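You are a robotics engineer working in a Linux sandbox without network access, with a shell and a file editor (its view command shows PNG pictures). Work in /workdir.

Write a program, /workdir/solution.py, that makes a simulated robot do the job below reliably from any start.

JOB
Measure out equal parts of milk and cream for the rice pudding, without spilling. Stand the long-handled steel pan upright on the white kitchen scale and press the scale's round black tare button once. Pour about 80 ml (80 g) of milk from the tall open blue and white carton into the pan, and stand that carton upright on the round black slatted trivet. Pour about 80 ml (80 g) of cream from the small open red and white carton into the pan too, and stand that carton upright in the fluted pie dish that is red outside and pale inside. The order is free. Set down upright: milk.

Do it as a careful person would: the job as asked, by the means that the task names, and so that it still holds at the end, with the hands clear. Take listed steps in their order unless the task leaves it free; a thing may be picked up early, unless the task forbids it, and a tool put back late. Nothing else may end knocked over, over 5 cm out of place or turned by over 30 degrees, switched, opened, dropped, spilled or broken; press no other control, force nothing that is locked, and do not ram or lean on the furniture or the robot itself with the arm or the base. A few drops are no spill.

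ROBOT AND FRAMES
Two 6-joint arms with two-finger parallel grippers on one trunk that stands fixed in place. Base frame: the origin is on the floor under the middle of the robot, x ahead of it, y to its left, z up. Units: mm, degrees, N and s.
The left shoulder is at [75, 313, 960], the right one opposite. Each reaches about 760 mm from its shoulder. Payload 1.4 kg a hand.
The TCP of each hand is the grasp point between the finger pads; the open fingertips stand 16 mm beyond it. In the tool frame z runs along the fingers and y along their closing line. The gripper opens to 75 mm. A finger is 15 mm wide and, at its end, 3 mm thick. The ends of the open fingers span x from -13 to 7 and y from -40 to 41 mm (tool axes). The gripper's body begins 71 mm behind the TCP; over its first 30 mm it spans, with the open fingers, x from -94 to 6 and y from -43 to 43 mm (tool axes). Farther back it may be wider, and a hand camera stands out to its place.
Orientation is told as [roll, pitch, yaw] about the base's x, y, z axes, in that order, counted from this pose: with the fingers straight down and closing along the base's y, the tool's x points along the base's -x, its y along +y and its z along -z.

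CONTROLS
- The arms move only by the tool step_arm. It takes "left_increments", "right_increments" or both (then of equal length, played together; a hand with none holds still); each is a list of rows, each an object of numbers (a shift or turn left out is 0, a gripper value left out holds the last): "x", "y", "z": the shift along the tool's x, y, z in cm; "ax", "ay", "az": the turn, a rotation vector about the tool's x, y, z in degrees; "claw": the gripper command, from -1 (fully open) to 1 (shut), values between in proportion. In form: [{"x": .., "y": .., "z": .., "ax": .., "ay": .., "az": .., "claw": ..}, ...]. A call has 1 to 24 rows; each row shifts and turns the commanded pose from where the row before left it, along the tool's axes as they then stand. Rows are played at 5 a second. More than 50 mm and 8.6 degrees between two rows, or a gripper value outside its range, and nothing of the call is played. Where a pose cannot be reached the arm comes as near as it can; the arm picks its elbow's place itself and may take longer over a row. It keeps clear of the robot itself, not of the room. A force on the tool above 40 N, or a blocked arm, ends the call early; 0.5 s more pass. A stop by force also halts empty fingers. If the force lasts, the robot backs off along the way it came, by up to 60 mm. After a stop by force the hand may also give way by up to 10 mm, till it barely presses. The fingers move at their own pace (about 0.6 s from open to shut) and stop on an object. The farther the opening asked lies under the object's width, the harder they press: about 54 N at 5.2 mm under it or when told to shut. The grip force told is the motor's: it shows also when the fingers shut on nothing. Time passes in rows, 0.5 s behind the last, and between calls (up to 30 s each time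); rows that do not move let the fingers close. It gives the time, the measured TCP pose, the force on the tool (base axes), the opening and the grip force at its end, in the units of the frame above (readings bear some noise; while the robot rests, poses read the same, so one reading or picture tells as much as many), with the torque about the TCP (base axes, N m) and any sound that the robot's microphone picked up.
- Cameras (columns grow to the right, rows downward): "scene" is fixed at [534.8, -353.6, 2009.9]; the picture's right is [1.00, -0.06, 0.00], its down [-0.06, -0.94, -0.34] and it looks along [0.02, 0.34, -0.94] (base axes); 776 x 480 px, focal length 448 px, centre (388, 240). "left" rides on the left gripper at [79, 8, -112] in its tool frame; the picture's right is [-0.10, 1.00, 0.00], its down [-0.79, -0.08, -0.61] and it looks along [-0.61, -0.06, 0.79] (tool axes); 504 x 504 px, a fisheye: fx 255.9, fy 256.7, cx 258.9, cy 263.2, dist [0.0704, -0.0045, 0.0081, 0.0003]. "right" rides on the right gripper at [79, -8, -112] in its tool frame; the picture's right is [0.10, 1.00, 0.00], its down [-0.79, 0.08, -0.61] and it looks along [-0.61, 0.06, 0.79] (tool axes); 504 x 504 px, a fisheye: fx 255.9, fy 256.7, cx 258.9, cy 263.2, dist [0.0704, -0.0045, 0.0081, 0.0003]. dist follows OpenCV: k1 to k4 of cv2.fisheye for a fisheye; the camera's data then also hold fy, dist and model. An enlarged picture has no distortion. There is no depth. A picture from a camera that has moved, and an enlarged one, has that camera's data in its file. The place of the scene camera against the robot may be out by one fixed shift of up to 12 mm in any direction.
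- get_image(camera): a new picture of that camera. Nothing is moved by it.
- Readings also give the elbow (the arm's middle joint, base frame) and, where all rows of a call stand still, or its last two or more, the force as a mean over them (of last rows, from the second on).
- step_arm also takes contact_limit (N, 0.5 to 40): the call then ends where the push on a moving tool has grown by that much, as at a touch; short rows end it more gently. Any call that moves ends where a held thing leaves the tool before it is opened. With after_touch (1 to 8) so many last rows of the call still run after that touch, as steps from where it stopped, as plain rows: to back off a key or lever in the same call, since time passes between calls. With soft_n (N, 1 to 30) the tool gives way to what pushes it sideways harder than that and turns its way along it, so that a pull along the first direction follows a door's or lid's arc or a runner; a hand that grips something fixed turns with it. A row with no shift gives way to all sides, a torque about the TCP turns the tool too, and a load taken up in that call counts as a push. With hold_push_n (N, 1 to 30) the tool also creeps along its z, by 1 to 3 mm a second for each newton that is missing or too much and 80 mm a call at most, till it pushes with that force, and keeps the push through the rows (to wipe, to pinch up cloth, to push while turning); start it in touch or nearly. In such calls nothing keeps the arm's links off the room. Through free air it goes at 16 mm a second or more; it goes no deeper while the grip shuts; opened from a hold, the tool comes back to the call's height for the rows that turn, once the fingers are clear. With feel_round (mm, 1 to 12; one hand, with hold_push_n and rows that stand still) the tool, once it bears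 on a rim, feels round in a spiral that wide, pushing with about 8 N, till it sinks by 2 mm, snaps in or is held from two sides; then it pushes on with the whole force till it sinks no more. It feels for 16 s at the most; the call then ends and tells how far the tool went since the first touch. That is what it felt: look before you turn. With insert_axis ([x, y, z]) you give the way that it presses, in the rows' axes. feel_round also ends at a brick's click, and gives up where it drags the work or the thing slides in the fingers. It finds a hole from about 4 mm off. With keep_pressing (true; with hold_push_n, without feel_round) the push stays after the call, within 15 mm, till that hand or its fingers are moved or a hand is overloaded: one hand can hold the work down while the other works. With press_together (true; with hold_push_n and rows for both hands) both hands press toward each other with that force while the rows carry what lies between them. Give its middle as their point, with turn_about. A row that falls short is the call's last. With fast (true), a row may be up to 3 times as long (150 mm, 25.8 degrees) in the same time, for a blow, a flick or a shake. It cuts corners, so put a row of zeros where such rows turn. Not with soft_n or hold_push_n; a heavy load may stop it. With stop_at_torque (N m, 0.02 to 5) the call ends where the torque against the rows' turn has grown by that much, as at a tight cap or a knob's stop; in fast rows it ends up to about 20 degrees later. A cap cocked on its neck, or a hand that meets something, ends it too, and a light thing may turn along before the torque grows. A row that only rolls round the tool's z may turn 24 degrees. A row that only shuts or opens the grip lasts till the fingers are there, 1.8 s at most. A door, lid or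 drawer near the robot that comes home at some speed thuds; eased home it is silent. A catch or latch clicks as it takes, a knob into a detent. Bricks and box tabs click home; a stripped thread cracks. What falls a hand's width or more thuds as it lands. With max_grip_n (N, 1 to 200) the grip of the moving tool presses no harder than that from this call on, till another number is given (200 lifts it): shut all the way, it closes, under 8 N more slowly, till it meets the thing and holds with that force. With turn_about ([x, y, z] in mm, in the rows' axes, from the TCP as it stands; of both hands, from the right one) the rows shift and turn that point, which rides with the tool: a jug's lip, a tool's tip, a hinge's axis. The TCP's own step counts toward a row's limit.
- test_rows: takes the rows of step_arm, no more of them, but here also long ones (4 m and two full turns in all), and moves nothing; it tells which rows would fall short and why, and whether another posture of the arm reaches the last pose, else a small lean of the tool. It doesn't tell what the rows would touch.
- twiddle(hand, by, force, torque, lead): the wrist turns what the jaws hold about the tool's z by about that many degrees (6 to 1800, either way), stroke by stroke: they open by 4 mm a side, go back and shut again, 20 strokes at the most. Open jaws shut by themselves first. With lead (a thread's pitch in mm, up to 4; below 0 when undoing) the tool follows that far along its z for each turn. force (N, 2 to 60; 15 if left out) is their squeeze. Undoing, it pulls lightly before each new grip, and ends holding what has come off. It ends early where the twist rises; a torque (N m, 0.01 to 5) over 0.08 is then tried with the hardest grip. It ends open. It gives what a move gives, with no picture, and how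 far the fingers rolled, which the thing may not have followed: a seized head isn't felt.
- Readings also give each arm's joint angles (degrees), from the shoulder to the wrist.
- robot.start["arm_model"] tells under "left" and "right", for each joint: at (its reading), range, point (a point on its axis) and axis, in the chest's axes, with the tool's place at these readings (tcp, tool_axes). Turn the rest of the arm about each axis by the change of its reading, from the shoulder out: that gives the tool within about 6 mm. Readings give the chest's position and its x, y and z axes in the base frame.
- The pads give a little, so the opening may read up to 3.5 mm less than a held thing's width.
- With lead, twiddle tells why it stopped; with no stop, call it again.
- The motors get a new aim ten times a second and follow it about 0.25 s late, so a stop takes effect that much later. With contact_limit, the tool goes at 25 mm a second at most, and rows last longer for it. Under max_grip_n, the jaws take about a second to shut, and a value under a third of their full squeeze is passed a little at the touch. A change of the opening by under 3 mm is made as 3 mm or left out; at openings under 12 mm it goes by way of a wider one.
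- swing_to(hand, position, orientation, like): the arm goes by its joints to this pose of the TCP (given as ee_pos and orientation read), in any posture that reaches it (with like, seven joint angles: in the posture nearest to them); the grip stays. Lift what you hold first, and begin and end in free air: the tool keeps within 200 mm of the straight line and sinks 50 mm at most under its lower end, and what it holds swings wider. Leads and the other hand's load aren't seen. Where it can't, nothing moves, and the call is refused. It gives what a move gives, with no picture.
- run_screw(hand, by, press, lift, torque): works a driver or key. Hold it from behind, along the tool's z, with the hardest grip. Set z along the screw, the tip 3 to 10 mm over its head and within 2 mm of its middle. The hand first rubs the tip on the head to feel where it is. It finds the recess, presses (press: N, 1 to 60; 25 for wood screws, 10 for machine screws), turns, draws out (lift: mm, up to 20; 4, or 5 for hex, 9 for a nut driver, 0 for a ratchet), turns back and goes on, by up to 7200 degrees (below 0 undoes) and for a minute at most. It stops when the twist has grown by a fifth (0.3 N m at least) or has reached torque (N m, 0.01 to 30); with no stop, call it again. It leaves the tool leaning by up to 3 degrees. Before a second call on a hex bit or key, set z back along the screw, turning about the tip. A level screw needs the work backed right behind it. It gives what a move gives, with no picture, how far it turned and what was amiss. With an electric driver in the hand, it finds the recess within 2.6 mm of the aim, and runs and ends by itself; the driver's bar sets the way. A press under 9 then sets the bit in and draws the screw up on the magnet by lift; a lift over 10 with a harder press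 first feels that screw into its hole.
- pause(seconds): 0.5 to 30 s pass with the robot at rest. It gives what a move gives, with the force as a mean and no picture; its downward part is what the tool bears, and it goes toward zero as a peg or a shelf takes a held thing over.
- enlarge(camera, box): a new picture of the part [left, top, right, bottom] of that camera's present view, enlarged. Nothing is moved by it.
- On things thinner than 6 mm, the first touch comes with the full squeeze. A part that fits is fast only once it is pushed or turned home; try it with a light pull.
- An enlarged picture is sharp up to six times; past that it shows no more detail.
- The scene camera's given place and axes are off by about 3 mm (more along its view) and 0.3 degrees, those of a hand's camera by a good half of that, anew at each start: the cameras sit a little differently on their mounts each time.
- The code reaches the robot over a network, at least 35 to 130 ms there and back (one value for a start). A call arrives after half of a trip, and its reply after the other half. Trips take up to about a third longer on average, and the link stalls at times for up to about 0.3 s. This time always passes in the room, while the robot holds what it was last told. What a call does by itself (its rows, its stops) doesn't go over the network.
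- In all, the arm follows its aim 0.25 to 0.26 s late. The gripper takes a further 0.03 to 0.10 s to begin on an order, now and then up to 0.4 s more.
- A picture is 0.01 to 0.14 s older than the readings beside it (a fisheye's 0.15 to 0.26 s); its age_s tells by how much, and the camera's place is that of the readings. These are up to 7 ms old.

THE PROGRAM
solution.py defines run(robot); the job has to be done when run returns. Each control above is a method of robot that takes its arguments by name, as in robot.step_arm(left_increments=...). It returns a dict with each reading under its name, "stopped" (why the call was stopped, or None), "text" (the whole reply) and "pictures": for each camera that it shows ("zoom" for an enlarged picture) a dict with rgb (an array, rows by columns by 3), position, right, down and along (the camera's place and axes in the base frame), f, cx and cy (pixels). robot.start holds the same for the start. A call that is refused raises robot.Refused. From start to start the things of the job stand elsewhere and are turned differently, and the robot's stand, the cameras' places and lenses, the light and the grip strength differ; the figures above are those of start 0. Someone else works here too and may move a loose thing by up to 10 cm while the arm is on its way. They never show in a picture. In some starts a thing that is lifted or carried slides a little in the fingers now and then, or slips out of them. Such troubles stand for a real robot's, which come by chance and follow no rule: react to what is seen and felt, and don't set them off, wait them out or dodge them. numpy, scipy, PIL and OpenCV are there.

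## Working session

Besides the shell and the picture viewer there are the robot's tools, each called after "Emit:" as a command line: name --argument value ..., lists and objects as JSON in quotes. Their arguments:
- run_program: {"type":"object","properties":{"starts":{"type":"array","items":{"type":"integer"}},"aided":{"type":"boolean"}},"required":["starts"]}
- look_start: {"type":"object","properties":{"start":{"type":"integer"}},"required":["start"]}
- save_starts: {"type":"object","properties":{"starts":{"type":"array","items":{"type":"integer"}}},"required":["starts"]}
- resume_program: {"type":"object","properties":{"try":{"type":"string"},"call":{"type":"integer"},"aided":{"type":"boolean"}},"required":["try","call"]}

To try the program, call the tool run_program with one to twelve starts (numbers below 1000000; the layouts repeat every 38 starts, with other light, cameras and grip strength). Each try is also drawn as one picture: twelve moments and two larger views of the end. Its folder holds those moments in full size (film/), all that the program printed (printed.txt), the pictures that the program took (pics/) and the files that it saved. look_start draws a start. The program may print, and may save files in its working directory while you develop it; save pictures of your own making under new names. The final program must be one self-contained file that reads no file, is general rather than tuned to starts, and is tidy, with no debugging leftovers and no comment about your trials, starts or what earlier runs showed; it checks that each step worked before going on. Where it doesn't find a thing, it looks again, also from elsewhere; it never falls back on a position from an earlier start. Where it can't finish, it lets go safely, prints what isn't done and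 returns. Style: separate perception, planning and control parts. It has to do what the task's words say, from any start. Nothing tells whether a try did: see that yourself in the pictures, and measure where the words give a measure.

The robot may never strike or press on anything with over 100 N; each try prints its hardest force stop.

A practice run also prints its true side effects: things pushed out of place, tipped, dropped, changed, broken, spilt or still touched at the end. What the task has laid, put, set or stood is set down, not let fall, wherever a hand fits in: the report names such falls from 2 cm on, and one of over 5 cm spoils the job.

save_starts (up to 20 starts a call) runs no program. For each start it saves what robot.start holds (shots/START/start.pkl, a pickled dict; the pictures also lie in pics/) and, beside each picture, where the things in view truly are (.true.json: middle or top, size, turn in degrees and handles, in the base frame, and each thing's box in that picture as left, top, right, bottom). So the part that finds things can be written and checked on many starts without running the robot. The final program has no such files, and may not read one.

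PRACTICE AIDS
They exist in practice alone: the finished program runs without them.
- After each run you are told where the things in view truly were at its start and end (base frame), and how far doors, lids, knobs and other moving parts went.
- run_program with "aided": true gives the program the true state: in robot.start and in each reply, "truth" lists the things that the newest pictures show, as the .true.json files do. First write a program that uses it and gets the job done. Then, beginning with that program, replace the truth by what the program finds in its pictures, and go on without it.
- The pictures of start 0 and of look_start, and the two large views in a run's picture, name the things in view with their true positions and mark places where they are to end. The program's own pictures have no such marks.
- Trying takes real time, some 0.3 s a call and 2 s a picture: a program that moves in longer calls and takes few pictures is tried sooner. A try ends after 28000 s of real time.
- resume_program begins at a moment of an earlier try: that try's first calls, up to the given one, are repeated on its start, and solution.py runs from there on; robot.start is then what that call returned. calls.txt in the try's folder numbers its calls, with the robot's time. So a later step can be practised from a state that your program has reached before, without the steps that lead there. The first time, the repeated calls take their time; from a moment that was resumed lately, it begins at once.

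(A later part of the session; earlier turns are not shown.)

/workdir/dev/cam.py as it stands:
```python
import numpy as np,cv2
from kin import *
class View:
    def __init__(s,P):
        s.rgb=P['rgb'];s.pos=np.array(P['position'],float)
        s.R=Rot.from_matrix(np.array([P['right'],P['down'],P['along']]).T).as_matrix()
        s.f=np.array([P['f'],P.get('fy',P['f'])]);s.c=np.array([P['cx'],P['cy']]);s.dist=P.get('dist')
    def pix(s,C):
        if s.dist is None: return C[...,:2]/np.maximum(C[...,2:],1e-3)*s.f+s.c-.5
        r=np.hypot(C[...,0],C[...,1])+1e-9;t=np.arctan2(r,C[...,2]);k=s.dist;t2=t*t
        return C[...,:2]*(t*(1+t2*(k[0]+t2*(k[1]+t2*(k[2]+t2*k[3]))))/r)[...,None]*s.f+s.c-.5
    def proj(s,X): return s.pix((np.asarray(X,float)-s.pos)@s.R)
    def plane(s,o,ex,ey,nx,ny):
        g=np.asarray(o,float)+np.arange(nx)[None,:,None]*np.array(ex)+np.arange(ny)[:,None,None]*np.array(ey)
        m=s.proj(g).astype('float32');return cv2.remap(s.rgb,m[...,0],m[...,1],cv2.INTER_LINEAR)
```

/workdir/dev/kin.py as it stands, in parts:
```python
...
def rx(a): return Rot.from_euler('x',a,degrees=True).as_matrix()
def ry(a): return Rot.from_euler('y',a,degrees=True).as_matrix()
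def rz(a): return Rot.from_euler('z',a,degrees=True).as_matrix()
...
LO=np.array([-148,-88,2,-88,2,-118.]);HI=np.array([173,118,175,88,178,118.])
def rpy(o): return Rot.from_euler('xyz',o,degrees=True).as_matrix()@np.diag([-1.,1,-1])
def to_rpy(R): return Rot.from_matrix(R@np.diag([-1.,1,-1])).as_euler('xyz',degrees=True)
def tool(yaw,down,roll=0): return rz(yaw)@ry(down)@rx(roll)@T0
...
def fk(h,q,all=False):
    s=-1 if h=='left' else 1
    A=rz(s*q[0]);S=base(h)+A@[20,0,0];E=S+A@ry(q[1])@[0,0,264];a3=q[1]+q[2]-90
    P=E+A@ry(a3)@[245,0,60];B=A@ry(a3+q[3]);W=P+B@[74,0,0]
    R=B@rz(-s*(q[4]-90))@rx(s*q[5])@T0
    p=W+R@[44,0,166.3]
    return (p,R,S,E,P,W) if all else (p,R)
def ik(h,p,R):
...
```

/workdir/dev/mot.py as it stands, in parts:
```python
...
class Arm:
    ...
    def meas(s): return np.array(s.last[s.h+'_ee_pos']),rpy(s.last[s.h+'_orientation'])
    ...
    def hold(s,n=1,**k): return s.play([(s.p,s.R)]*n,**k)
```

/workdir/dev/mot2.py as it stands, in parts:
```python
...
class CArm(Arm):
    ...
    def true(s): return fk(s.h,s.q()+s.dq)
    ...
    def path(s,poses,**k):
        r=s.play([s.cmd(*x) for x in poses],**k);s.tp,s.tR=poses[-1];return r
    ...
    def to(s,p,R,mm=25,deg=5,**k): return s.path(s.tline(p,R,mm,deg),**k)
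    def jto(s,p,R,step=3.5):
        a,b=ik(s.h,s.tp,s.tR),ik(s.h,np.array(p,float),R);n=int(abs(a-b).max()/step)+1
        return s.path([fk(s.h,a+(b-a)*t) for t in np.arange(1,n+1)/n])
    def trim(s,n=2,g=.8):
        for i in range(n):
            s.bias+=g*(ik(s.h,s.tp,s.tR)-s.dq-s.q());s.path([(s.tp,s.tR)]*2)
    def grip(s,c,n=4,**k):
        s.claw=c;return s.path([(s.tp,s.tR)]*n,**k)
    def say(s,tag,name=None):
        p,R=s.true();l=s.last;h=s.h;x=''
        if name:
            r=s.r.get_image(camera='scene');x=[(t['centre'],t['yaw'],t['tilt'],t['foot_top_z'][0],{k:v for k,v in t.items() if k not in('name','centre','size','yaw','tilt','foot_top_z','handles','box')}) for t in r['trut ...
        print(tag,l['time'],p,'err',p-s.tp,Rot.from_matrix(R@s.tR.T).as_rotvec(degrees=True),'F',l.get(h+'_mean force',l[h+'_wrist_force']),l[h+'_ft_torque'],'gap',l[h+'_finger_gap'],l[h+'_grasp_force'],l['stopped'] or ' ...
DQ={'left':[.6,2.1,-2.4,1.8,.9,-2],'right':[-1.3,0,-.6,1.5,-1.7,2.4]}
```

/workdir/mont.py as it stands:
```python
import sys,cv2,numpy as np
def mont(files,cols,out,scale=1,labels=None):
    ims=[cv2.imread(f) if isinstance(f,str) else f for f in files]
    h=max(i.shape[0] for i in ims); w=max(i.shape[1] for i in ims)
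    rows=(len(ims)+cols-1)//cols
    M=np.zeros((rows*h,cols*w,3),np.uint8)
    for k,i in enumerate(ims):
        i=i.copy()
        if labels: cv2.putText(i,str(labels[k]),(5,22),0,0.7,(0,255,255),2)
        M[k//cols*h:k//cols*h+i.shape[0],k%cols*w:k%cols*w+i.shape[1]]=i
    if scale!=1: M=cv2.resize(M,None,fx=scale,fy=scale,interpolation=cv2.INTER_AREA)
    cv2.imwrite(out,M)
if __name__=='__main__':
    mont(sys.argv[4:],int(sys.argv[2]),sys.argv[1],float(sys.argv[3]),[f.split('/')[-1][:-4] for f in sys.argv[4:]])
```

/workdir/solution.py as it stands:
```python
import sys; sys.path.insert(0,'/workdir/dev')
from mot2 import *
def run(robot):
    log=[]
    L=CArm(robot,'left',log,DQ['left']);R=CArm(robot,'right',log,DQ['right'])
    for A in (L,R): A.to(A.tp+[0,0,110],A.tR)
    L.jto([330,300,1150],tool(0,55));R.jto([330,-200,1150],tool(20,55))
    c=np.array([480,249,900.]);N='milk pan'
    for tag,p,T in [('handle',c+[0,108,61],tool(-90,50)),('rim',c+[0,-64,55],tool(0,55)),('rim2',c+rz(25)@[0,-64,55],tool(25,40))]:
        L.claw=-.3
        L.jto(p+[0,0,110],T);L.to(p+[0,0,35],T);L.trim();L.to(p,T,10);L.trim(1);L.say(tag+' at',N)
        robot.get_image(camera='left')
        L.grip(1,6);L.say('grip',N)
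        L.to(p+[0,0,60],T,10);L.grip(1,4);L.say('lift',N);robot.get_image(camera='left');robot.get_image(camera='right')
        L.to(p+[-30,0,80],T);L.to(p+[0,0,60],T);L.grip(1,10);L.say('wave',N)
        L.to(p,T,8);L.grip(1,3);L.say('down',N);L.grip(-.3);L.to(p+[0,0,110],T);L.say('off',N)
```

```bash
cd /workdir; cat > feas.py <<'E'
import sys;sys.path.insert(0,'dev')
from kin import *
def marg(h,p,R):
    q=ik(h,np.array(p,float),R)
    if q is None: return -99
    lo=LO.copy();lo[2]=14
    return min((q-lo).min(),(HI-q).min())
for c in [(480,249),(580,249),(360,249),(480,49),(530,289)]:
    c=np.array([*c,900.])
    print(c)
    for lean in (0,15,30):
      print(' handle lean',lean,[(dn,int(min(marg('left',c+[0,108,61+dz],ry(-lean)@tool(-90,dn)) for dz in(0,50)))) for dn in (90,75,60,45,30)],'rev',[(dn,int(min(marg('left',c+[0,108,61+dz],ry(-lean)@tool(90,dn)) for dz in(0,50)))) for dn in (90,75,60,45,30)])
    print(' side',[(dn,int(min(marg('left',c+[0,108,61+dz],tool(0,dn,90)) for dz in(0,50)))) for dn in (0,15,30,45)])
    print(' rim',[(dn,int(min(marg('left',c+[0,-64,55+dz],tool(0,dn)) for dz in(0,50)))) for dn in (90,75,60,45,30)])
E
python3 feas.py
```

```text
[480. 249. 900.]
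 handle lean 0 [(90, -7), (75, -13), (60, -23), (45, -99), (30, -99)] rev [(90, -11), (75, -7), (60, -6), (45, -7), (30, -13)]
 handle lean 15 [(90, 18), (75, 14), (60, 6), (45, -6), (30, -28)] rev [(90, 17), (75, 19), (60, 20), (45, 17), (30, 7)]
 handle lean 30 [(90, 26), (75, 19), (60, 9), (45, -4), (30, -28)] rev [(90, 40), (75, 36), (60, 30), (45, 21), (30, 7)]
 side [(0, -1), (15, 21), (30, 26), (45, 26)]
 rim [(90, -99), (75, 8), (60, 34), (45, 58), (30, 47)]
[580. 249. 900.]
 handle lean 0 [(90, -99), (75, -99), (60, -99), (45, -99), (30, -99)] rev [(90, -99), (75, -99), (60, -99), (45, -99), (30, -99)]
 handle lean 15 [(90, -99), (75, -99), (60, -99), (45, -99), (30, -99)] rev [(90, -99), (75, -99), (60, -99), (45, -99), (30, -99)]
 handle lean 30 [(90, 26), (75, 21), (60, 13), (45, 2), (30, -99)] rev [(90, 32), (75, 34), (60, 29), (45, 23), (30, 12)]
 side [(0, 12), (15, 27), (30, 27), (45, 26)]
 rim [(90, -99), (75, -99), (60, 13), (45, 52), (30, 71)]
[360. 249. 900.]
 handle lean 0 [(90, 5), (75, 0), (60, -6), (45, -16), (30, -28)] rev [(90, 4), (75, 6), (60, 6), (45, 3), (30, -4)]
 handle lean 15 [(90, 21), (75, 15), (60, 2), (45, -13), (30, -33)] rev [(90, 21), (75, 23), (60, 23), (45, 18), (30, 0)]
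 handle lean 30 [(90, 25), (75, 13), (60, 0), (45, -20), (30, -46)] rev [(90, 38), (75, 40), (60, 31), (45, 18), (30, -3)]
 side [(0, -26), (15, -1), (30, 12), (45, 25)]
 rim [(90, 3), (75, 19), (60, 36), (45, 42), (30, 28)]
[480.  49. 900.]
 handle lean 0 [(90, -99), (75, -11), (60, 0), (45, 6), (30, 11)] rev [(90, -10), (75, -99), (60, -99), (45, -99), (30, -99)]
 handle lean 15 [(90, 11), (75, 20), (60, 26), (45, 31), (30, 28)] rev [(90, 13), (75, 6), (60, -7), (45, -99), (30, -99)]
 handle lean 30 [(90, 36), (75, 44), (60, 43), (45, 38), (30, 29)] rev [(90, 13), (75, 5), (60, -5), (45, -22), (30, -99)]
 side [(0, 7), (15, 36), (30, 46), (45, 51)]
 rim [(90, -99), (75, -99), (60, -99), (45, 40), (30, 49)]
[530. 289. 900.]
 handle lean 0 [(90, -99), (75, -99), (60, -99), (45, -99), (30, -99)] rev [(90, -99), (75, -99), (60, -99), (45, -99), (30, -99)]
 handle lean 15 [(90, 11), (75, 3), (60, -10), (45, -99), (30, -99)] rev [(90, 6), (75, 13), (60, 17), (45, 18), (30, 14)]
 handle lean 30 [(90, 21), (75, 14), (60, 5), (45, -8), (30, -99)] rev [(90, 36), (75, 40), (60, 35), (45, 29), (30, 21)]
 side [(0, 6), (15, 25), (30, 23), (45, 21)]
 rim [(90, -99), (75, -99), (60, 31), (45, 58), (30, 55)]
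```

```bash
cd /workdir; sed -i "s/('handle',c+\[0,108,61\],tool(-90,50)),('rim',c+\[0,-64,55\],tool(0,55)),('rim2',c+rz(25)@\[0,-64,55\],tool(25,40))/('rim',c+[0,-64,55],tool(0,55)),('rim2',c+rz(25)@[0,-64,58],tool(25,40)),('handle',c+[0,108,61],ry(-30)@tool(90,80))/; s/110\]/80]/g; s/\[0,0,80\],A.tR/[0,0,110],A.tR/" solution.py; grep -n "handle\|A.to" solution.py
```

```text
6:    for A in (L,R): A.to(A.tp+[0,0,110],A.tR)
9:    for tag,p,T in [('rim',c+[0,-64,55],tool(0,55)),('rim2',c+rz(25)@[0,-64,58],tool(25,40)),('handle',c+[0,108,61],ry(-30)@tool(90,80))]:
```

Emit:
run_program --starts '[13]' --aided true

```text
start 13: the program ran to its end; ended at 83 s after 79 calls; force stops 0; side effects: none; picture: runs/007_start13/film.png
truly, at the start (base frame, mm): milk pan middle [483.0, 325.0, 949.0], turned 90.0 degrees; kitchen scale pan top [588.0, -20.0, 918.0], turned -90.0 degrees; kitchen scale tare button middle [484.0, -75.0, 919.0], slid to -0.0 (shut 0.0, open 2.0); milk carton middle [625.0, 137.0, 1016.0], turned -66.0 degrees; trivet middle [615.0, 330.0, 909.0], turned -90.0 degrees; heavy cream carton middle [526.0, -268.0, 966.0], turned -119.0 degrees; pie dish middle [735.0, -296.0, 922.0], turned -95.0 degrees; lid middle [450.0, 750.0, 905.0], turned -90.0 degrees; dish cupboard drawer middle [596.0, -276.0, 779.0], slid to -0.0 (shut 0.0, open 465.0); salt shaker middle [666.0, 606.0, 935.0], turned -90.0 degrees; kitchen scale middle [570.0, -20.0, 909.0], turned -90.0 degrees; cinnamon sugar jar middle [694.0, 470.0, 981.0], turned -90.0 degrees; left pantry cupboard door middle [401.0, 648.0, 510.0], turned to 0.0 degrees (shut 0.0, open 108.0); slow cooker dial middle [703.0, 350.0, 943.0], turned to 0.0 degrees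 (shut 0.0, open 180.0); mixing bowl middle [711.0, 726.0, 974.0], turned -90.0 degrees; mesh strainer middle [670.0, 759.0, 1018.0], turned -38.0 degrees
truly, at the end (base frame, mm): milk pan middle [480.0, 322.0, 949.0], turned 98.0 degrees; kitchen scale pan top [588.0, -20.0, 918.0], turned -90.0 degrees; kitchen scale tare button middle [484.0, -75.0, 919.0], slid to -0.0 (shut 0.0, open 2.0); milk carton middle [625.0, 137.0, 1016.0], turned -66.0 degrees; trivet middle [619.0, 331.0, 909.0], turned -89.0 degrees; heavy cream carton middle [526.0, -268.0, 966.0], turned -119.0 degrees; pie dish middle [735.0, -296.0, 922.0], turned -95.0 degrees; slow cooker dial middle [703.0, 350.0, 943.0], turned to 0.0 degrees (shut 0.0, open 180.0); cinnamon sugar jar middle [694.0, 470.0, 981.0], turned -90.0 degrees; lid middle [450.0, 650.0, 905.0], turned -90.0 degrees; wooden spoon middle [802.0, 410.0, 1042.0], turned -5.0 degrees; salt shaker middle [666.0, 606.0, 935.0], turned -90.0 degrees; stoneware crock middle [850.0, 350.0, 1008.0], turned -90.0 degrees; slow cooker middle [849.0, 350.0, 983.0], turned -90.0 degrees; kitchen scale middle [570.0, -20.0, 909.0], turned -90.0 degrees; lid middle [450.0, 750.0, 905.0], turned -90.0 degrees
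truly, parts that move: kitchen scale tare button slides from 0 (shut) to 2 (open) mm: -0 at the start, -0 to -0 on the way, -0 at the end; dish cupboard drawer slides from 0 (shut) to 465 (open) mm: -0 at the start, -0 to -0 on the way, -0 at the end; left pantry cupboard door turns from 0 (shut) to 108 (open) degrees: 0 at the start, 0 to 0 on the way, 0 at the end; slow cooker dial turns from 0 (shut) to 180 (open) degrees: 0 at the start, 0 to 0 on the way, 0 at the end
38, 0.73, -5.89] [-0.34, 0.02, 0.02] gap 7.3 56.1  [([463.0, 320.0, 970.0], 93.0, 9, 897.0, {})]
down 29.3 [482.5 187.  963.7] err [2.5 2.  8.7] [ 0.5 -1.4  0.1] F [2.15, -2.7, 5.06] [0.42, 0.18, 0.17] gap 7.3 55.9  [([481.0, 326.0, 948.0], 92.0, 4, 888.0, {})]
off 32.4 [ 479.9  186.8 1035.8] err [-0.1  1.8  0.8] [ 0.2 -1.  -0.1] F [-5.2, 0.8, -3.2] [0.01, -0.13, 0.01] gap 49.2 0.0  [([482.0, 323.0, 949.0], 92.0, 0, 900.0, {})]
rim2 at 39.9 [506.6 190.7 955.6] err [-0.4 -0.3 -2.4] [0.2 0.3 0.1] F [-3.1, 1.2, 0.9] [-0.05, 0.0, -0.02] gap 49.2 0.1  [([482.0, 323.0, 949.0], 92.0, 0, 900.0, {})]
grip 42.2 [508.4 191.8 958.5] err [1.4 0.8 0.5] [ 1.5 -0.2 -0.3] F [-0.55, -0.12, 2.59] [0.23, 0.53, 0.07] gap 8.2 56.5  [([480.0, 327.0, 950.0], 92.0, 1, 898.0, {})]
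lift 45.7 [502.  188.3 992.4] err [ -5.   -2.7 -25.6] [-0.4  3.5 -0.6] F [-1.48, 0.9, -5.83] [-0.27, -0.19, 0.05] gap 7.3 56.0  [([472.0, 320.0, 963.0], 93.0, 9, 893.0, {})]
wave 50.4 [497.9 184.9 994.6] err [ -9.1  -6.1 -23.4] [-1.   3.8 -0.4] F [-4.73, 1.66, -5.84] [-0.28, -0.09, 0.04] gap 7.3 56.5  [([468.0, 315.0, 964.0], 93.0, 9, 892.0, {})]
down 53.8 [509.7 189.4 965.5] err [ 2.7 -1.6  7.5] [ 1.2 -0.9 -0.4] F [1.91, -2.62, 5.2] [0.4, 0.39, 0.17] gap 7.9 55.9  [([481.0, 323.0, 949.0], 92.0, 5, 887.0, {})]
off 56.8 [ 507.2  189.2 1022.4] err [  0.2  -1.8 -15.6] [ 1.1  1.2 -0.2] F [-1.7, 1.9, -4.2] [0.02, -0.08, -0.05] gap 48.8 0.1  [([484.0, 320.0, 949.0], 91.0, 0, 900.0, {})]
handle at 65.3 [479.4 356.6 961.8] err [-0.6 -0.4  0.8] [ 0.1 -0.2 -0.1] F [-0.1, -0.7, 0.7] [0.02, 0.03, -0.02] gap 48.8 0.1  [([484.0, 320.0, 949.0], 91.0, 0, 900.0, {})]
grip 67.4 [480.  356.4 961.4] err [-0.  -0.6  0.4] [-0.1 -0.3  0.1] F [-2.63, -0.53, 0.48] [0.03, -0.1, 0.04] gap 24.8 55.7  [([482.0, 320.0, 950.0], 97.0, 3, 892.0, {})]
lift 70.8 [467.  357.6 998.3] err [-13.    0.6 -22.7] [ 0.5  4.4 -0. ] F [-3.79, -1.3, -6.14] [0.23, -0.06, 0.02] gap 23.4 55.6  [([471.0, 326.0, 975.0], 105.0, 17, 888.0, {})]
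wave 75.6 [ 466.6  358.2 1002.1] err [-13.4   1.2 -18.9] [ 0.4  4.3 -0.2] F [-5.53, -0.35, -3.75] [0.18, -0.01, -0.02] gap 23.4 55.8  [([472.0, 330.0, 979.0], 107.0, 18, 887.0, {})]
down 79.0 [481.9 358.7 967.4] err [1.9 1.7 6.4] [-0.1 -1.   0.1] F [0.65, 1.18, 3.21] [-0.09, -0.13, -0.06] gap 23.1 56.1  [([485.0, 323.0, 957.0], 102.0, 13, 887.0, {})]
off 82.9 [ 479.9  358.  1032.8] err [-0.1  1.  -8.2] [-0.3  0.4  0.2] F [-4.4, -0.8, -4.4] [0.05, -0.14, 0.0] gap 49.2 0.1  [([480.0, 322.0, 949.0], 98.0, 0, 900.0, {})]
```

```bash
cd /workdir; head -4 runs/007_start13/printed.txt; ls runs/007_start13/pics | grep png | tr '\n' ' '; p=runs/007_start13/pics; f=($(ls $p/*left.png $p/*right.png | sort | tail -n +3)); python3 mont.py v/a.png 4 0.8 ${f[0]} ${f[1]} ${f[2]} ${f[4]} ${f[5]} ${f[6]} ${f[7]} ${f[8]}
```

```text
rim at 15.7 [479.2 185.  956.6] err [-0.8 -0.   1.6] [-0.1  0.   0. ] F [0.7, -0.1, 0.5] [0.03, 0.05, 0.0] gap 48.8 0.0  [([483.0, 325.0, 949.0], 90.0, 0, 900.0, {})]
grip 17.8 [480.4 185.7 957.2] err [0.4 0.7 2.2] [ 0.4 -0.3 -0.4] F [-0.39, -0.87, 1.99] [0.39, 0.4, 0.11] gap 7.9 55.6  [([481.0, 326.0, 949.0], 91.0, 1, 899.0, {})]
lift 21.2 [470.4 185.4 999.4] err [ -9.6   0.4 -15.6] [-0.6  3.1  0.1] F [-3.6, 1.23, -5.95] [-0.3, -0.12, 0.0] gap 7.3 56.2  [([468.0, 323.0, 974.0], 93.0, 8, 902.0, {})]
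wave 25.9 [465.9 183.5 996.8] err [-14.1  -1.5 -18.2] [-0.9  4.1  0.2] F [-4.38, 0.73, -5.89] [-0.34, 0.02, 0.02] gap 7.3 56.1  [([463.0, 320.0, 970.0], 93.0, 9, 897.0, {})]
000_left.png 000_right.png 000_scene.png 013_scene.png 014_left.png 016_scene.png 019_scene.png 020_left.png 021_right.png 025_scene.png 028_scene.png 031_scene.png 039_scene.png 040_left.png 042_scene.png 045_scene.png 046_left.png 047_right.png 051_scene.png 054_scene.png 057_scene.png 065_scene.png 066_left.png 068_scene.png 071_scene.png 072_left.png 073_right.png 077_scene.png 080_scene.png 083_scene.png 
```

View /workdir/v/a.png

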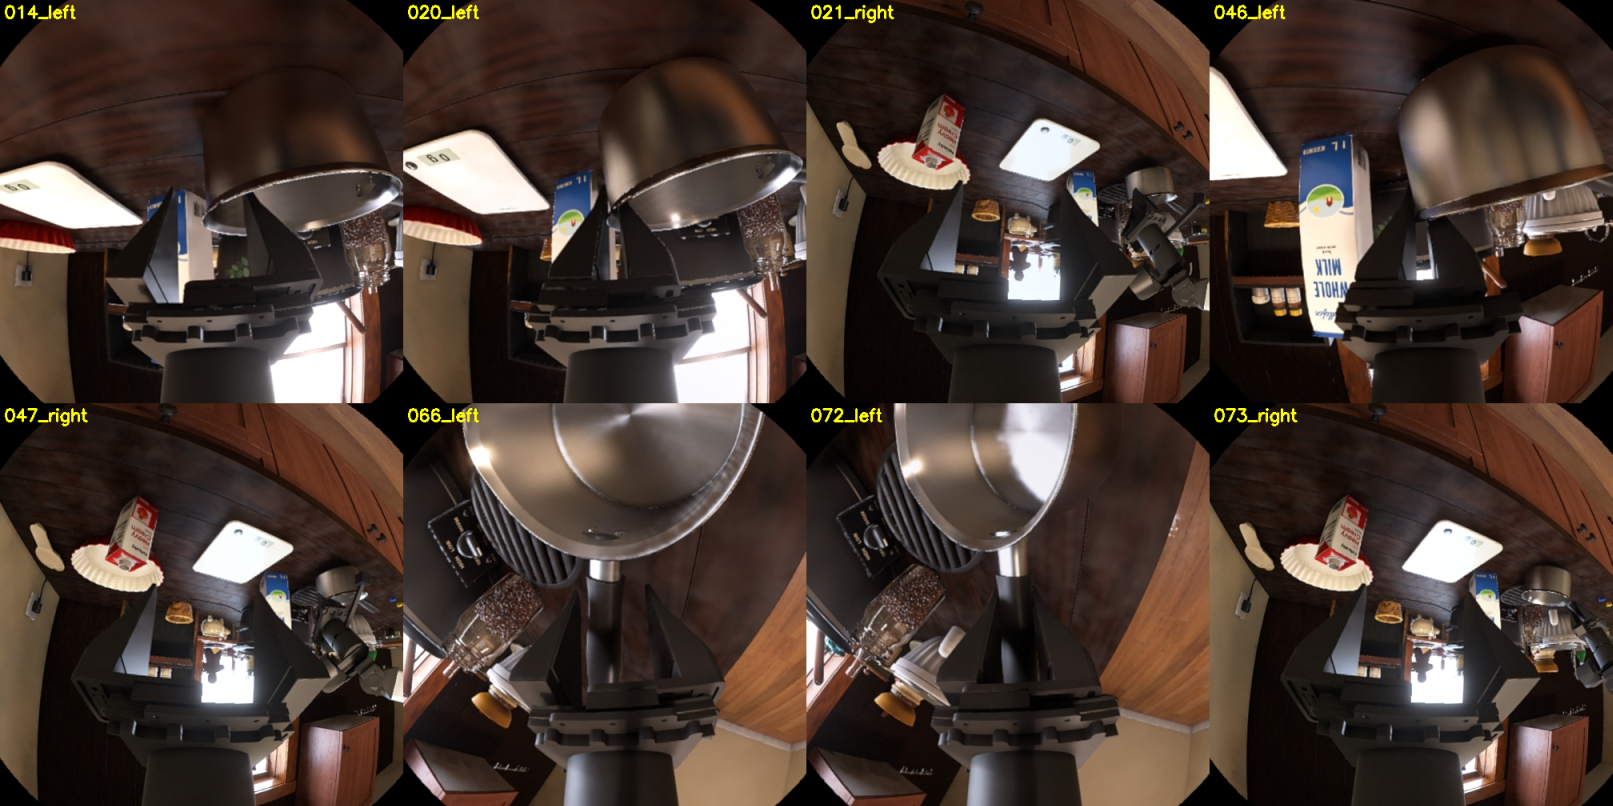

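```bash
cd /workdir
cat > fr.py <<'E'
import sys;sys.path.insert(0,'dev')
from kin import *
import pickle
np.set_printoptions(precision=2,suppress=True,linewidth=200)
for s in (0,13):
    st,pics=pickle.load(open(f'runs/005_start{s}/log.pkl','rb'));prev=None
    for H in('left','right'):
        X=[];
        for h,a,r,c in pics:
            if h!=H: continue
            qc=ik(h,*c);q=np.delete(a[h+'_joint angles'],2)
            if prev is not None and prev[0]==h: X.append(np.r_[qc-prev[1],q-qc])
            prev=(h,qc)
        X=np.array(X)
        print(s,H)
        for j in range(6):
            print('  ',j,'up',X[X[:,j]>2,6+j].mean().round(2),X[X[:,j]>2,6+j].std().round(2),'down',X[X[:,j]<-2,6+j].mean().round(2),X[X[:,j]<-2,6+j].std().round(2),end=';')
        print()
E
python3 fr.py
```

```text
0 left
   0 up 0.01 0.2 down 0.26 0.2;   1 up 0.4 0.98 down 0.34 0.29;   2 up -0.5 0.23 down -0.88 2.12;   3 up -0.29 0.21 down 0.63 0.27;   4 up -0.21 0.24 down 0.29 0.27;   5 up -0.11 0.33 down 0.26 0.18;
0 right
   0 up -0.25 0.12 down 0.2 0.19;   1 up -0.63 0.26 down 0.1 0.27;   2 up -0.32 0.2 down 1.01 0.77;   3 up -0.59 0.27 down 0.21 0.59;   4 up -0.37 0.16 down 0.24 0.18;   5 up -0.46 0.12 down 0.26 0.15;
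13 left
   0 up 0.02 0.24 down 0.42 0.2;   1 up 0.0 1.0 down 0.25 0.24;   2 up -0.35 0.3 down -0.21 2.05;   3 up -0.62 0.45 down 0.36 0.37;   4 up -0.1 0.18 down 0.55 0.17;   5 up 0.04 0.14 down 0.36 0.2;
13 right
   0 up -0.02 0.16 down 0.28 0.18;   1 up -0.06 0.59 down 0.42 0.32;   2 up -0.44 0.31 down -0.16 1.21;   3 up -0.37 0.2 down 0.16 0.54;   4 up -0.06 0.1 down 0.38 0.26;   5 up -0.24 0.15 down 0.34 0.2;
```

```bash
cd /workdir; cat > dev/fake.py <<'E'
from kin import *
import pickle,copy
class Fake:
    def __init__(s,n):
        s.start=pickle.load(open(f'/workdir/shots/{n}/start.pkl','rb'));s.st={k:v for k,v in s.start.items() if k!='pictures'};s.t=0
        s.pose={h:(np.array(s.start[h+'_ee_pos']),rpy(s.start[h+'_orientation'])) for h in('left','right')}
    def step_arm(s,**k):
        for h in('left','right'):
            for r in k.get(h+'_increments',[]):
                p,R=s.pose[h];d=np.array([r[a] for a in'xyz'])*10;a=np.array([r[a] for a in('ax','ay','az')])
                assert np.linalg.norm(d)<=50 and np.linalg.norm(a)<=8.6,(d,a)
                s.pose[h]=p,R=p+R@d,R@Rot.from_rotvec(a,degrees=True).as_matrix();s.t+=.2
                s.st[h+'_ee_pos']=p;s.st[h+'_orientation']=to_rpy(R);s.st[h+'_joint angles']=np.insert(ik(h,p,R),2,0)
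        s.t+=.5;s.st['time']=round(s.t,1);return dict(s.st)
    def get_image(s,camera): return {'truth':[],'pictures':s.start['pictures'],'taken':0}
    def enlarge(s,camera,box): return {'truth':[],'pictures':{'zoom':s.start['pictures'][camera]},'taken':0}
    def pause(s,seconds): return dict(s.st)
E
cat > solution.py <<'E'
import sys; sys.path.insert(0,'/workdir/dev')
from mot2 import *
from cam import View
def disp(robot,cam,r=14):
    v=View(robot.start['pictures'][cam]);u=v.proj([484,-20,918])+[-5,-4]
    z=robot.enlarge(camera=cam,box=[int(u[0]-3*r),int(u[1]-2*r),int(u[0]+3*r),int(u[1]+2*r)]);return z
def run(robot):
    log=[];Z=[]
    L=CArm(robot,'left',log,DQ['left']);R=CArm(robot,'right',log,DQ['right'])
    for A in (L,R): A.to(A.tp+[0,0,110],A.tR)
    L.jto([330,300,1150],tool(0,55));R.jto([330,-330,1150],tool(10,55))
    c=np.array([480,249,900.]);N='milk pan'
    def G(c,a): return np.array(c)+rz(a)@[0,-64,53],tool(a,45)
    p,T=G(c,25);L.claw=-.1
    L.jto(p+[0,0,80],T);L.to(p+[0,0,35],T);L.trim();L.to(p,T,10);L.trim(1);L.grip(1,6);b0=L.bias.copy()
    L.to(*G(c+[0,0,90],25),10);L.trim(4);L.say('lift',N);print('bias',L.bias,b0,L.q())
    L.to(*G([330,180,1000],0));L.to(*G([320,60,1000],-65));L.to(*G([380,-20,1000],-65));L.to(*G([588,-20,960],-65));L.trim(3);L.say('over',N);print('bias',L.bias,L.q())
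    for z in (940,925,915,905,895):
        L.to(*G([588,-20,z],-65),5);L.grip(1,2);L.say('down%d'%z,N if z<920 else None);Z.append((z,disp(robot,'scene')))
    L.bias*=0;L.to(*G([588,-20,916],-65),5);L.say('relax',N)
    L.grip(-.1);L.to(*G([588,-20,1000],-65));L.say('off',N);Z.append(('off',disp(robot,'scene')))
    L.to([400,100,1100],tool(-35,45));L.jto([330,250,1150],tool(-20,55))
    T=tool(25,55);b=np.array([484,-75,921.])-T@[4,0,16]
    R.claw=1;R.jto([400,-150,1100],T);R.to(b+[0,0,30],T);R.trim(3);R.say('button');robot.get_image(camera='right')
    R.to(b+[0,0,-15],T,3,contact_limit=6);R.say('press');Z.append(('press',disp(robot,'scene')));robot.get_image(camera='right')
    print(R.last['text'][-400:]);
    R.p,R.R=R.meas();R.tp,R.tR=R.true();R.bias*=0
    R.hold(2);R.say('held')
    R.to(b+[0,0,60],T);R.say('up');Z.append(('up',disp(robot,'scene')))
    R.claw=-1;R.jto([380,-140,1120],tool(35,55))
    pickle.dump((log,Z),open('log.pkl','wb'))
E
cat > dry.py <<'E'
import sys,runpy;sys.path.insert(0,'dev')
from fake import Fake
import io,contextlib
f=io.StringIO()
with contextlib.redirect_stdout(f): runpy.run_path('solution.py')['run'](Fake(int(sys.argv[1])))
print('ok',f.getvalue()[-200:])
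E
python3 dry.py 13; rm -f log.pkl
```

```text
Traceback (most recent call last):
  File "/workdir/dry.py", line 5, in <module>
    with contextlib.redirect_stdout(f): runpy.run_path('solution.py')['run'](Fake(int(sys.argv[1])))
                                        ~~~~~~~~~~~~~~~~~~~~~~~~~~~~~~~~~~~~^^^^^^^^^^^^^^^^^^^^^^^^
  File "solution.py", line 21, in run
    L.grip(-.1);L.to(*G([588,-20,1000],-65));L.say('off',N);Z.append(('off',disp(robot,'scene')))
                ~~~~^^^^^^^^^^^^^^^^^^^^^^^^
  File "/workdir/dev/mot2.py", line 19, in to
    def to(s,p,R,mm=25,deg=5,**k): return s.path(s.tline(p,R,mm,deg),**k)
                                          ~~~~~~^^^^^^^^^^^^^^^^^^^^^^^^^
  File "/workdir/dev/mot2.py", line 14, in path
    r=s.play([s.cmd(*x) for x in poses],**k);s.tp,s.tR=poses[-1];return r
              ~~~~~^^^^
  File "/workdir/dev/mot2.py", line 11, in cmd
    assert q is not None and ok(q-s.dq,-1),(p,q)
           ^^^^^^^^^^^^^^^^^^^^^^^^^^^^^^^
AssertionError: (array([ 530.,  -47., 1032.]), None)
```

```bash
cd /workdir; sed -i 's/rz(a)@\[0,-64,53\],tool(a,45)/rz(a)@[0,-62,63],tool(a,25)/; s/L.claw=-.1/L.claw=.1/; s/L.grip(-.1)/L.grip(.3)/' solution.py; python3 dry.py 13; rm -f log.pkl
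```

```text
ok 7 -77.5 921.4] err [0. 0. 0.] [0. 0. 0.] F [0.1, -0.1, 0.0] [0.0, 0.02, 0.0] gap 74.9 0.1  
up 68.8 [478.7 -77.5 996.4] err [-0.  0. -0.] [0. 0. 0.] F [0.1, -0.1, 0.0] [0.0, 0.02, 0.0] gap 74.9 0.1  
```

Emit:
run_program --starts '[13]' --aided true

```text
start 13: the program crashed; ended at 51 s after 44 calls; force stops 0; side effects: milk pan is still touched; picture: runs/008_start13/film.png
truly, at the start (base frame, mm): milk pan middle [483.0, 325.0, 949.0], turned 90.0 degrees; kitchen scale pan top [588.0, -20.0, 918.0], turned -90.0 degrees; kitchen scale tare button middle [484.0, -75.0, 919.0], slid to -0.0 (shut 0.0, open 2.0); milk carton middle [625.0, 137.0, 1016.0], turned -66.0 degrees; trivet middle [615.0, 330.0, 909.0], turned -90.0 degrees; heavy cream carton middle [526.0, -268.0, 966.0], turned -119.0 degrees; pie dish middle [735.0, -296.0, 922.0], turned -95.0 degrees; lid middle [450.0, 750.0, 905.0], turned -90.0 degrees; dish cupboard drawer middle [596.0, -276.0, 779.0], slid to -0.0 (shut 0.0, open 465.0); salt shaker middle [666.0, 606.0, 935.0], turned -90.0 degrees; kitchen scale middle [570.0, -20.0, 909.0], turned -90.0 degrees; cinnamon sugar jar middle [694.0, 470.0, 981.0], turned -90.0 degrees; left pantry cupboard door middle [401.0, 648.0, 510.0], turned to 0.0 degrees (shut 0.0, open 108.0); slow cooker dial middle [703.0, 350.0, 943.0], turned to 0.0 degrees (shut 0.0, open 180.0); mixing bowl middle [711.0, 726.0, 974.0], turned -90.0 degrees; mesh strainer middle [670.0, 759.0, 1018.0], turned -38.0 degrees
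truly, at the end (base frame, mm): milk pan middle [672.0, -27.0, 972.0], turned 1.0 degrees; kitchen scale tare button middle [484.0, -75.0, 919.0], slid to -0.0 (shut 0.0, open 2.0); milk carton middle [625.0, 137.0, 1016.0], turned -66.0 degrees; trivet middle [615.0, 330.0, 909.0], turned -90.0 degrees; heavy cream carton middle [526.0, -268.0, 966.0], turned -119.0 degrees; pie dish middle [735.0, -296.0, 922.0], turned -95.0 degrees; kitchen scale middle [570.0, -20.0, 909.0], turned -90.0 degrees; dish cupboard drawer middle [596.0, -276.0, 779.0], slid to -0.0 (shut 0.0, open 465.0); slow cooker dial middle [703.0, 350.0, 943.0], turned to 0.0 degrees (shut 0.0, open 180.0); slow cooker cord middle [938.0, -225.0, 910.0]
truly, parts that move: kitchen scale tare button slides from 0 (shut) to 2 (open) mm: -0 at the start, -0 to -0 on the way, -0 at the end; dish cupboard drawer slides from 0 (shut) to 465 (open) mm: -0 at the start, -0 to -0 on the way, -0 at the end; left pantry cupboard door turns from 0 (shut) to 108 (open) degrees: 0 at the start, 0 to 0 on the way, 0 at the end; slow cooker dial turns from 0 (shut) to 180 (open) degrees: 0 at the start, 0 to 0 on the way, 0 at the end
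lift 26.1 [ 506.7  193.  1054. ] err [0.5 0.2 1. ] [-0.2 -0.1 -0.1] F [1.9, -1.2, -3.4] [-0.3, -0.07, -0.03] gap 7.3 56.0  [([481.0, 323.0, 1015.0], 91.0, 12, 933.0, {})]
bias [ 0.1 -1.7 -0.8 -2.6  2.8 -1.8] [ 0.2  0.5  0.3 -0.3  0.6  0.1] [ 25.8   5.2 101.9  18.1 134.   30. ]
over 38.5 [ 531.3  -45.2 1021.5] err [-0.5  1.  -1.5] [0.5 0.4 0.2] F [-2.3, 0.5, -4.5] [-0.03, 0.32, 0.01] gap 7.3 55.6  [([657.0, -18.0, 983.0], 2.0, 12, 902.0, {})]
bias [-0.1 -1.2 -1.6 -5.  -0.5 -1.7] [ 28.   29.4  77.9  11.9  56.9 -15.4]
down940 41.2 [ 533.4  -45.8 1010.5] err [1.6 0.4 7.5] [-0.2 -0.6  0.2] F [0.04, -0.33, -1.27] [-0.05, 0.36, 0.03] gap 7.3 55.5  
down925 43.6 [ 535.7  -47.3 1001.1] err [ 3.9 -1.1 13.1] [-0.7 -1.5  0.1] F [-0.59, 0.2, -0.7] [0.09, 0.38, 0.1] gap 7.3 56.3  
down915 45.8 [538.3 -48.8 998. ] err [ 6.4 -2.6 20. ] [-1.4 -3.1 -0.1] F [1.27, -1.0, 0.74] [0.13, 0.25, 0.16] gap 7.3 55.6  [([666.0, -24.0, 969.0], 1.0, 10, 895.0, {})]
down905 48.1 [539.6 -49.8 997.2] err [ 7.8 -3.6 29.2] [-1.9 -4.1 -0.2] F [-0.25, -0.59, 1.52] [0.24, 0.33, 0.21] gap 7.3 56.3  [([668.0, -25.0, 970.0], 1.0, 10, 898.0, {})]
down895 50.4 [542.6 -51.2 995.8] err [10.8 -5.  37.8] [-2.5 -5.5 -0.3] F [-1.39, 0.23, 1.68] [0.28, 0.3, 0.16] gap 7.3 56.2  [([672.0, -27.0, 972.0], 1.0, 10, 903.0, {})]
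Traceback (most recent call last):
  File "solution.py", line 20, in run
    L.bias*=0;L.to(*G([588,-20,916],-65),5);L.say('relax',N)
              ~~~~^^^^^^^^^^^^^^^^^^^^^^^^^
  File "/workdir/dev/mot2.py", line 19, in to
    def to(s,p,R,mm=25,deg=5,**k): return s.path(s.tline(p,R,mm,deg),**k)
                                          ~~~~~~^^^^^^^^^^^^^^^^^^^^^^^^^
  File "/workdir/dev/mot2.py", line 14, in path
    r=s.play([s.cmd(*x) for x in poses],**k);s.tp,s.tR=poses[-1];return r
  File "/workdir/dev/mot.py", line 18, in play
    s.last=s.r.step_arm(**{s.h+'_increments':s.rows(poses[i:i+24])},**k);s.log.append(s.last)
           ~~~~~~~~~~~~^^^^^^^^^^^^^^^^^^^^^^^^^^^^^^^^^^^^^^^^^^^^^^^^^
Refused: row 1 steps farther than a row can; nothing moved
```

```bash
cd /workdir; p=runs/008_start13; python3 - <<'E'
from mont import *
import glob
f=sorted(glob.glob('runs/008_start13/pics/*zoom.png'));s=sorted(glob.glob('runs/008_start13/pics/*scene.png'))
ims=[cv2.resize(cv2.imread(x),None,fx=.5,fy=.5) for x in f]+[cv2.imread(s[k])[130:370,200:588] for k in (1,2,3)]
mont(ims,4,'v/a.png')
E
```

```text
(no output)
```

View /workdir/v/a.png

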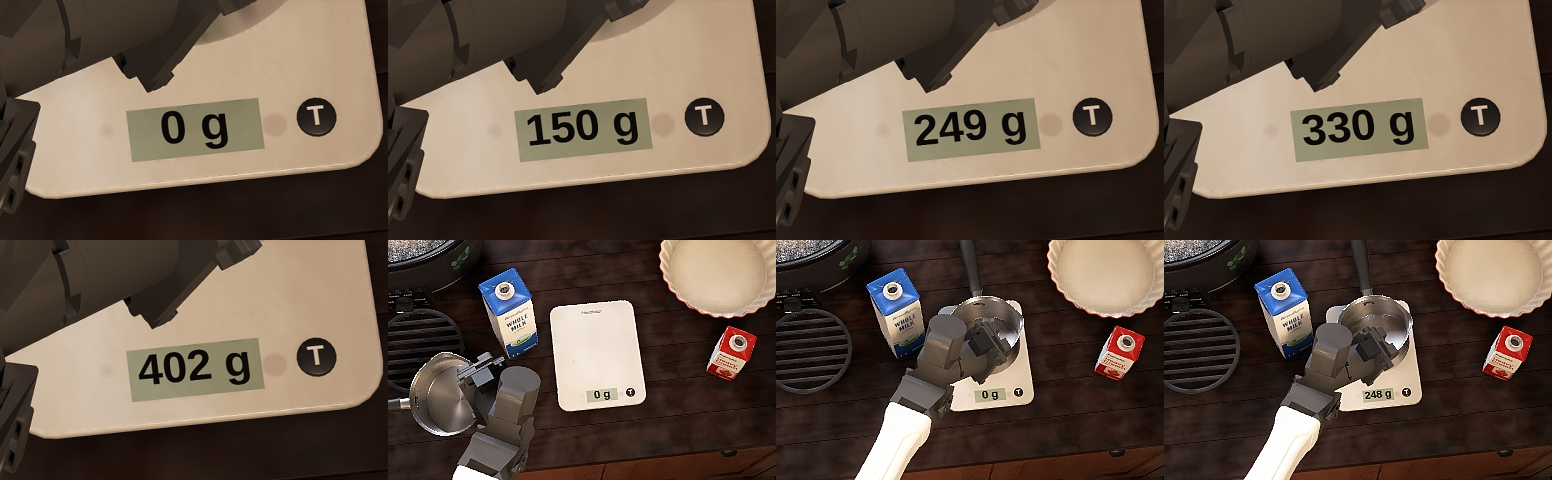

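```bash
cd /workdir
cat > solution.py <<'E'
import sys; sys.path.insert(0,'/workdir/dev')
from mot2 import *
from cam import View
def disp(robot,cam,r=14):
    v=View(robot.start['pictures'][cam]);u=v.proj([484,-20,918])+[-5,-4]
    z=robot.enlarge(camera=cam,box=[int(u[0]-3*r),int(u[1]-2*r),int(u[0]+3*r),int(u[1]+2*r)]);return z
def run(robot):
    log=[];Z=[];FR=[]
    L=CArm(robot,'left',log,DQ['left']);R=CArm(robot,'right',log,DQ['right'])
    for A in (L,R): A.to(A.tp+[0,0,110],A.tR)
    L.jto([330,300,1150],tool(0,55));R.jto([330,-330,1150],tool(10,55))
    R.jto([600,-330,1150],tool(10,25))
    for b in [0,.3,.6,.9,1.2,1.5,1.8,1.5,1.2,.9,.6,.3,0,-.3,-.6,-.9,-1.2,-1.5,0]:
        R.bias=np.array([1,1,-1,1,1,1.])*b;R.path([(R.tp,R.tR)]*2);FR.append((ik('right',R.p,R.R),ik('right',*R.meas())))
    R.jto([330,-330,1150],tool(10,55))
    c=np.array([480,249,900.]);N='milk pan'
    def G(c,a): return np.array(c)+rz(a)@[0,-63,61],rz(a)@rx(10)@tool(0,27)
    p,T=G(c,25);L.claw=.1
    L.jto(p+[0,0,80],T);L.to(p+[0,0,35],T);L.trim();L.to(p,T,10);L.trim(1);L.grip(1,6);b0=L.bias.copy();L.say('grip',N)
    L.to(*G(c+[0,0,90],25),10);L.trim(4);L.say('lift',N);print('bias',L.bias,b0,L.q())
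    L.to(*G([330,180,1000],0));L.to(*G([320,60,1000],-65));L.to(*G([380,-20,1000],-65));L.to(*G([588,-20,960],-65));L.trim(3);L.say('over',N);print('bias',L.bias,L.q())
    robot.get_image(camera='left')
    L.to(*G([588,-20,912],-65),5);L.say('down',N);Z.append(('down',disp(robot,'scene')))
    for k in range(5): L.bias*=(4-k)/(5-k);L.grip(1,1)
    L.say('relax',N);Z.append(('relax',disp(robot,'scene')))
    L.grip(.3);L.to(*G([588,-20,1000],-65));L.say('off',N);Z.append(('off',disp(robot,'scene')))
    L.to([400,100,1100],tool(-35,45));L.jto([330,250,1150],tool(-20,55))
    T=tool(25,55);b=np.array([484,-75,921.])-T@[4,0,16]
    R.claw=1;R.jto([400,-150,1100],T);R.to(b+[0,0,30],T);R.trim(3);R.say('button');robot.get_image(camera='right')
    R.to(b+[0,0,3],T,5);R.trim(2)
    q=ik('right',b,T);J=np.array([(fk('right',q+np.eye(6)[j]*.01)[0]-b)/np.radians(.01)/1000 for j in range(6)]).T
    u=np.degrees(J.T@[0,0,-1]/[80,80,80,10,10,10]);b0=R.bias.copy();R.tp=b
    for F in (1,2,3,4,5,6,3,0):
        R.bias=b0+u*F;R.grip(1,2);R.say('press%d'%F);z=disp(robot,'scene');Z.append(('press',z));print([t['now'] for t in z['truth'] if 'button' in t['name']],R.last.get('sound'))
    R.to(b+[0,0,60],T);R.say('up');Z.append(('up',disp(robot,'scene')))
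    R.claw=-1;R.jto([380,-140,1120],tool(35,55))
    pickle.dump((log,Z,FR),open('log.pkl','wb'))
E
python3 dry.py 13; rm -f log.pkl
```

```text
ok  err [0. 0. 0.] [ 0. -0.  0.] F [0.1, -0.1, 0.0] [0.0, 0.02, 0.0] gap 74.9 0.1  
[] None
up 91.7 [478.7 -77.5 996.4] err [ 0. -0.  0.] [ 0. -0. -0.] F [0.1, -0.1, 0.0] [0.0, 0.02, 0.0] gap 74.9 0.1  
```

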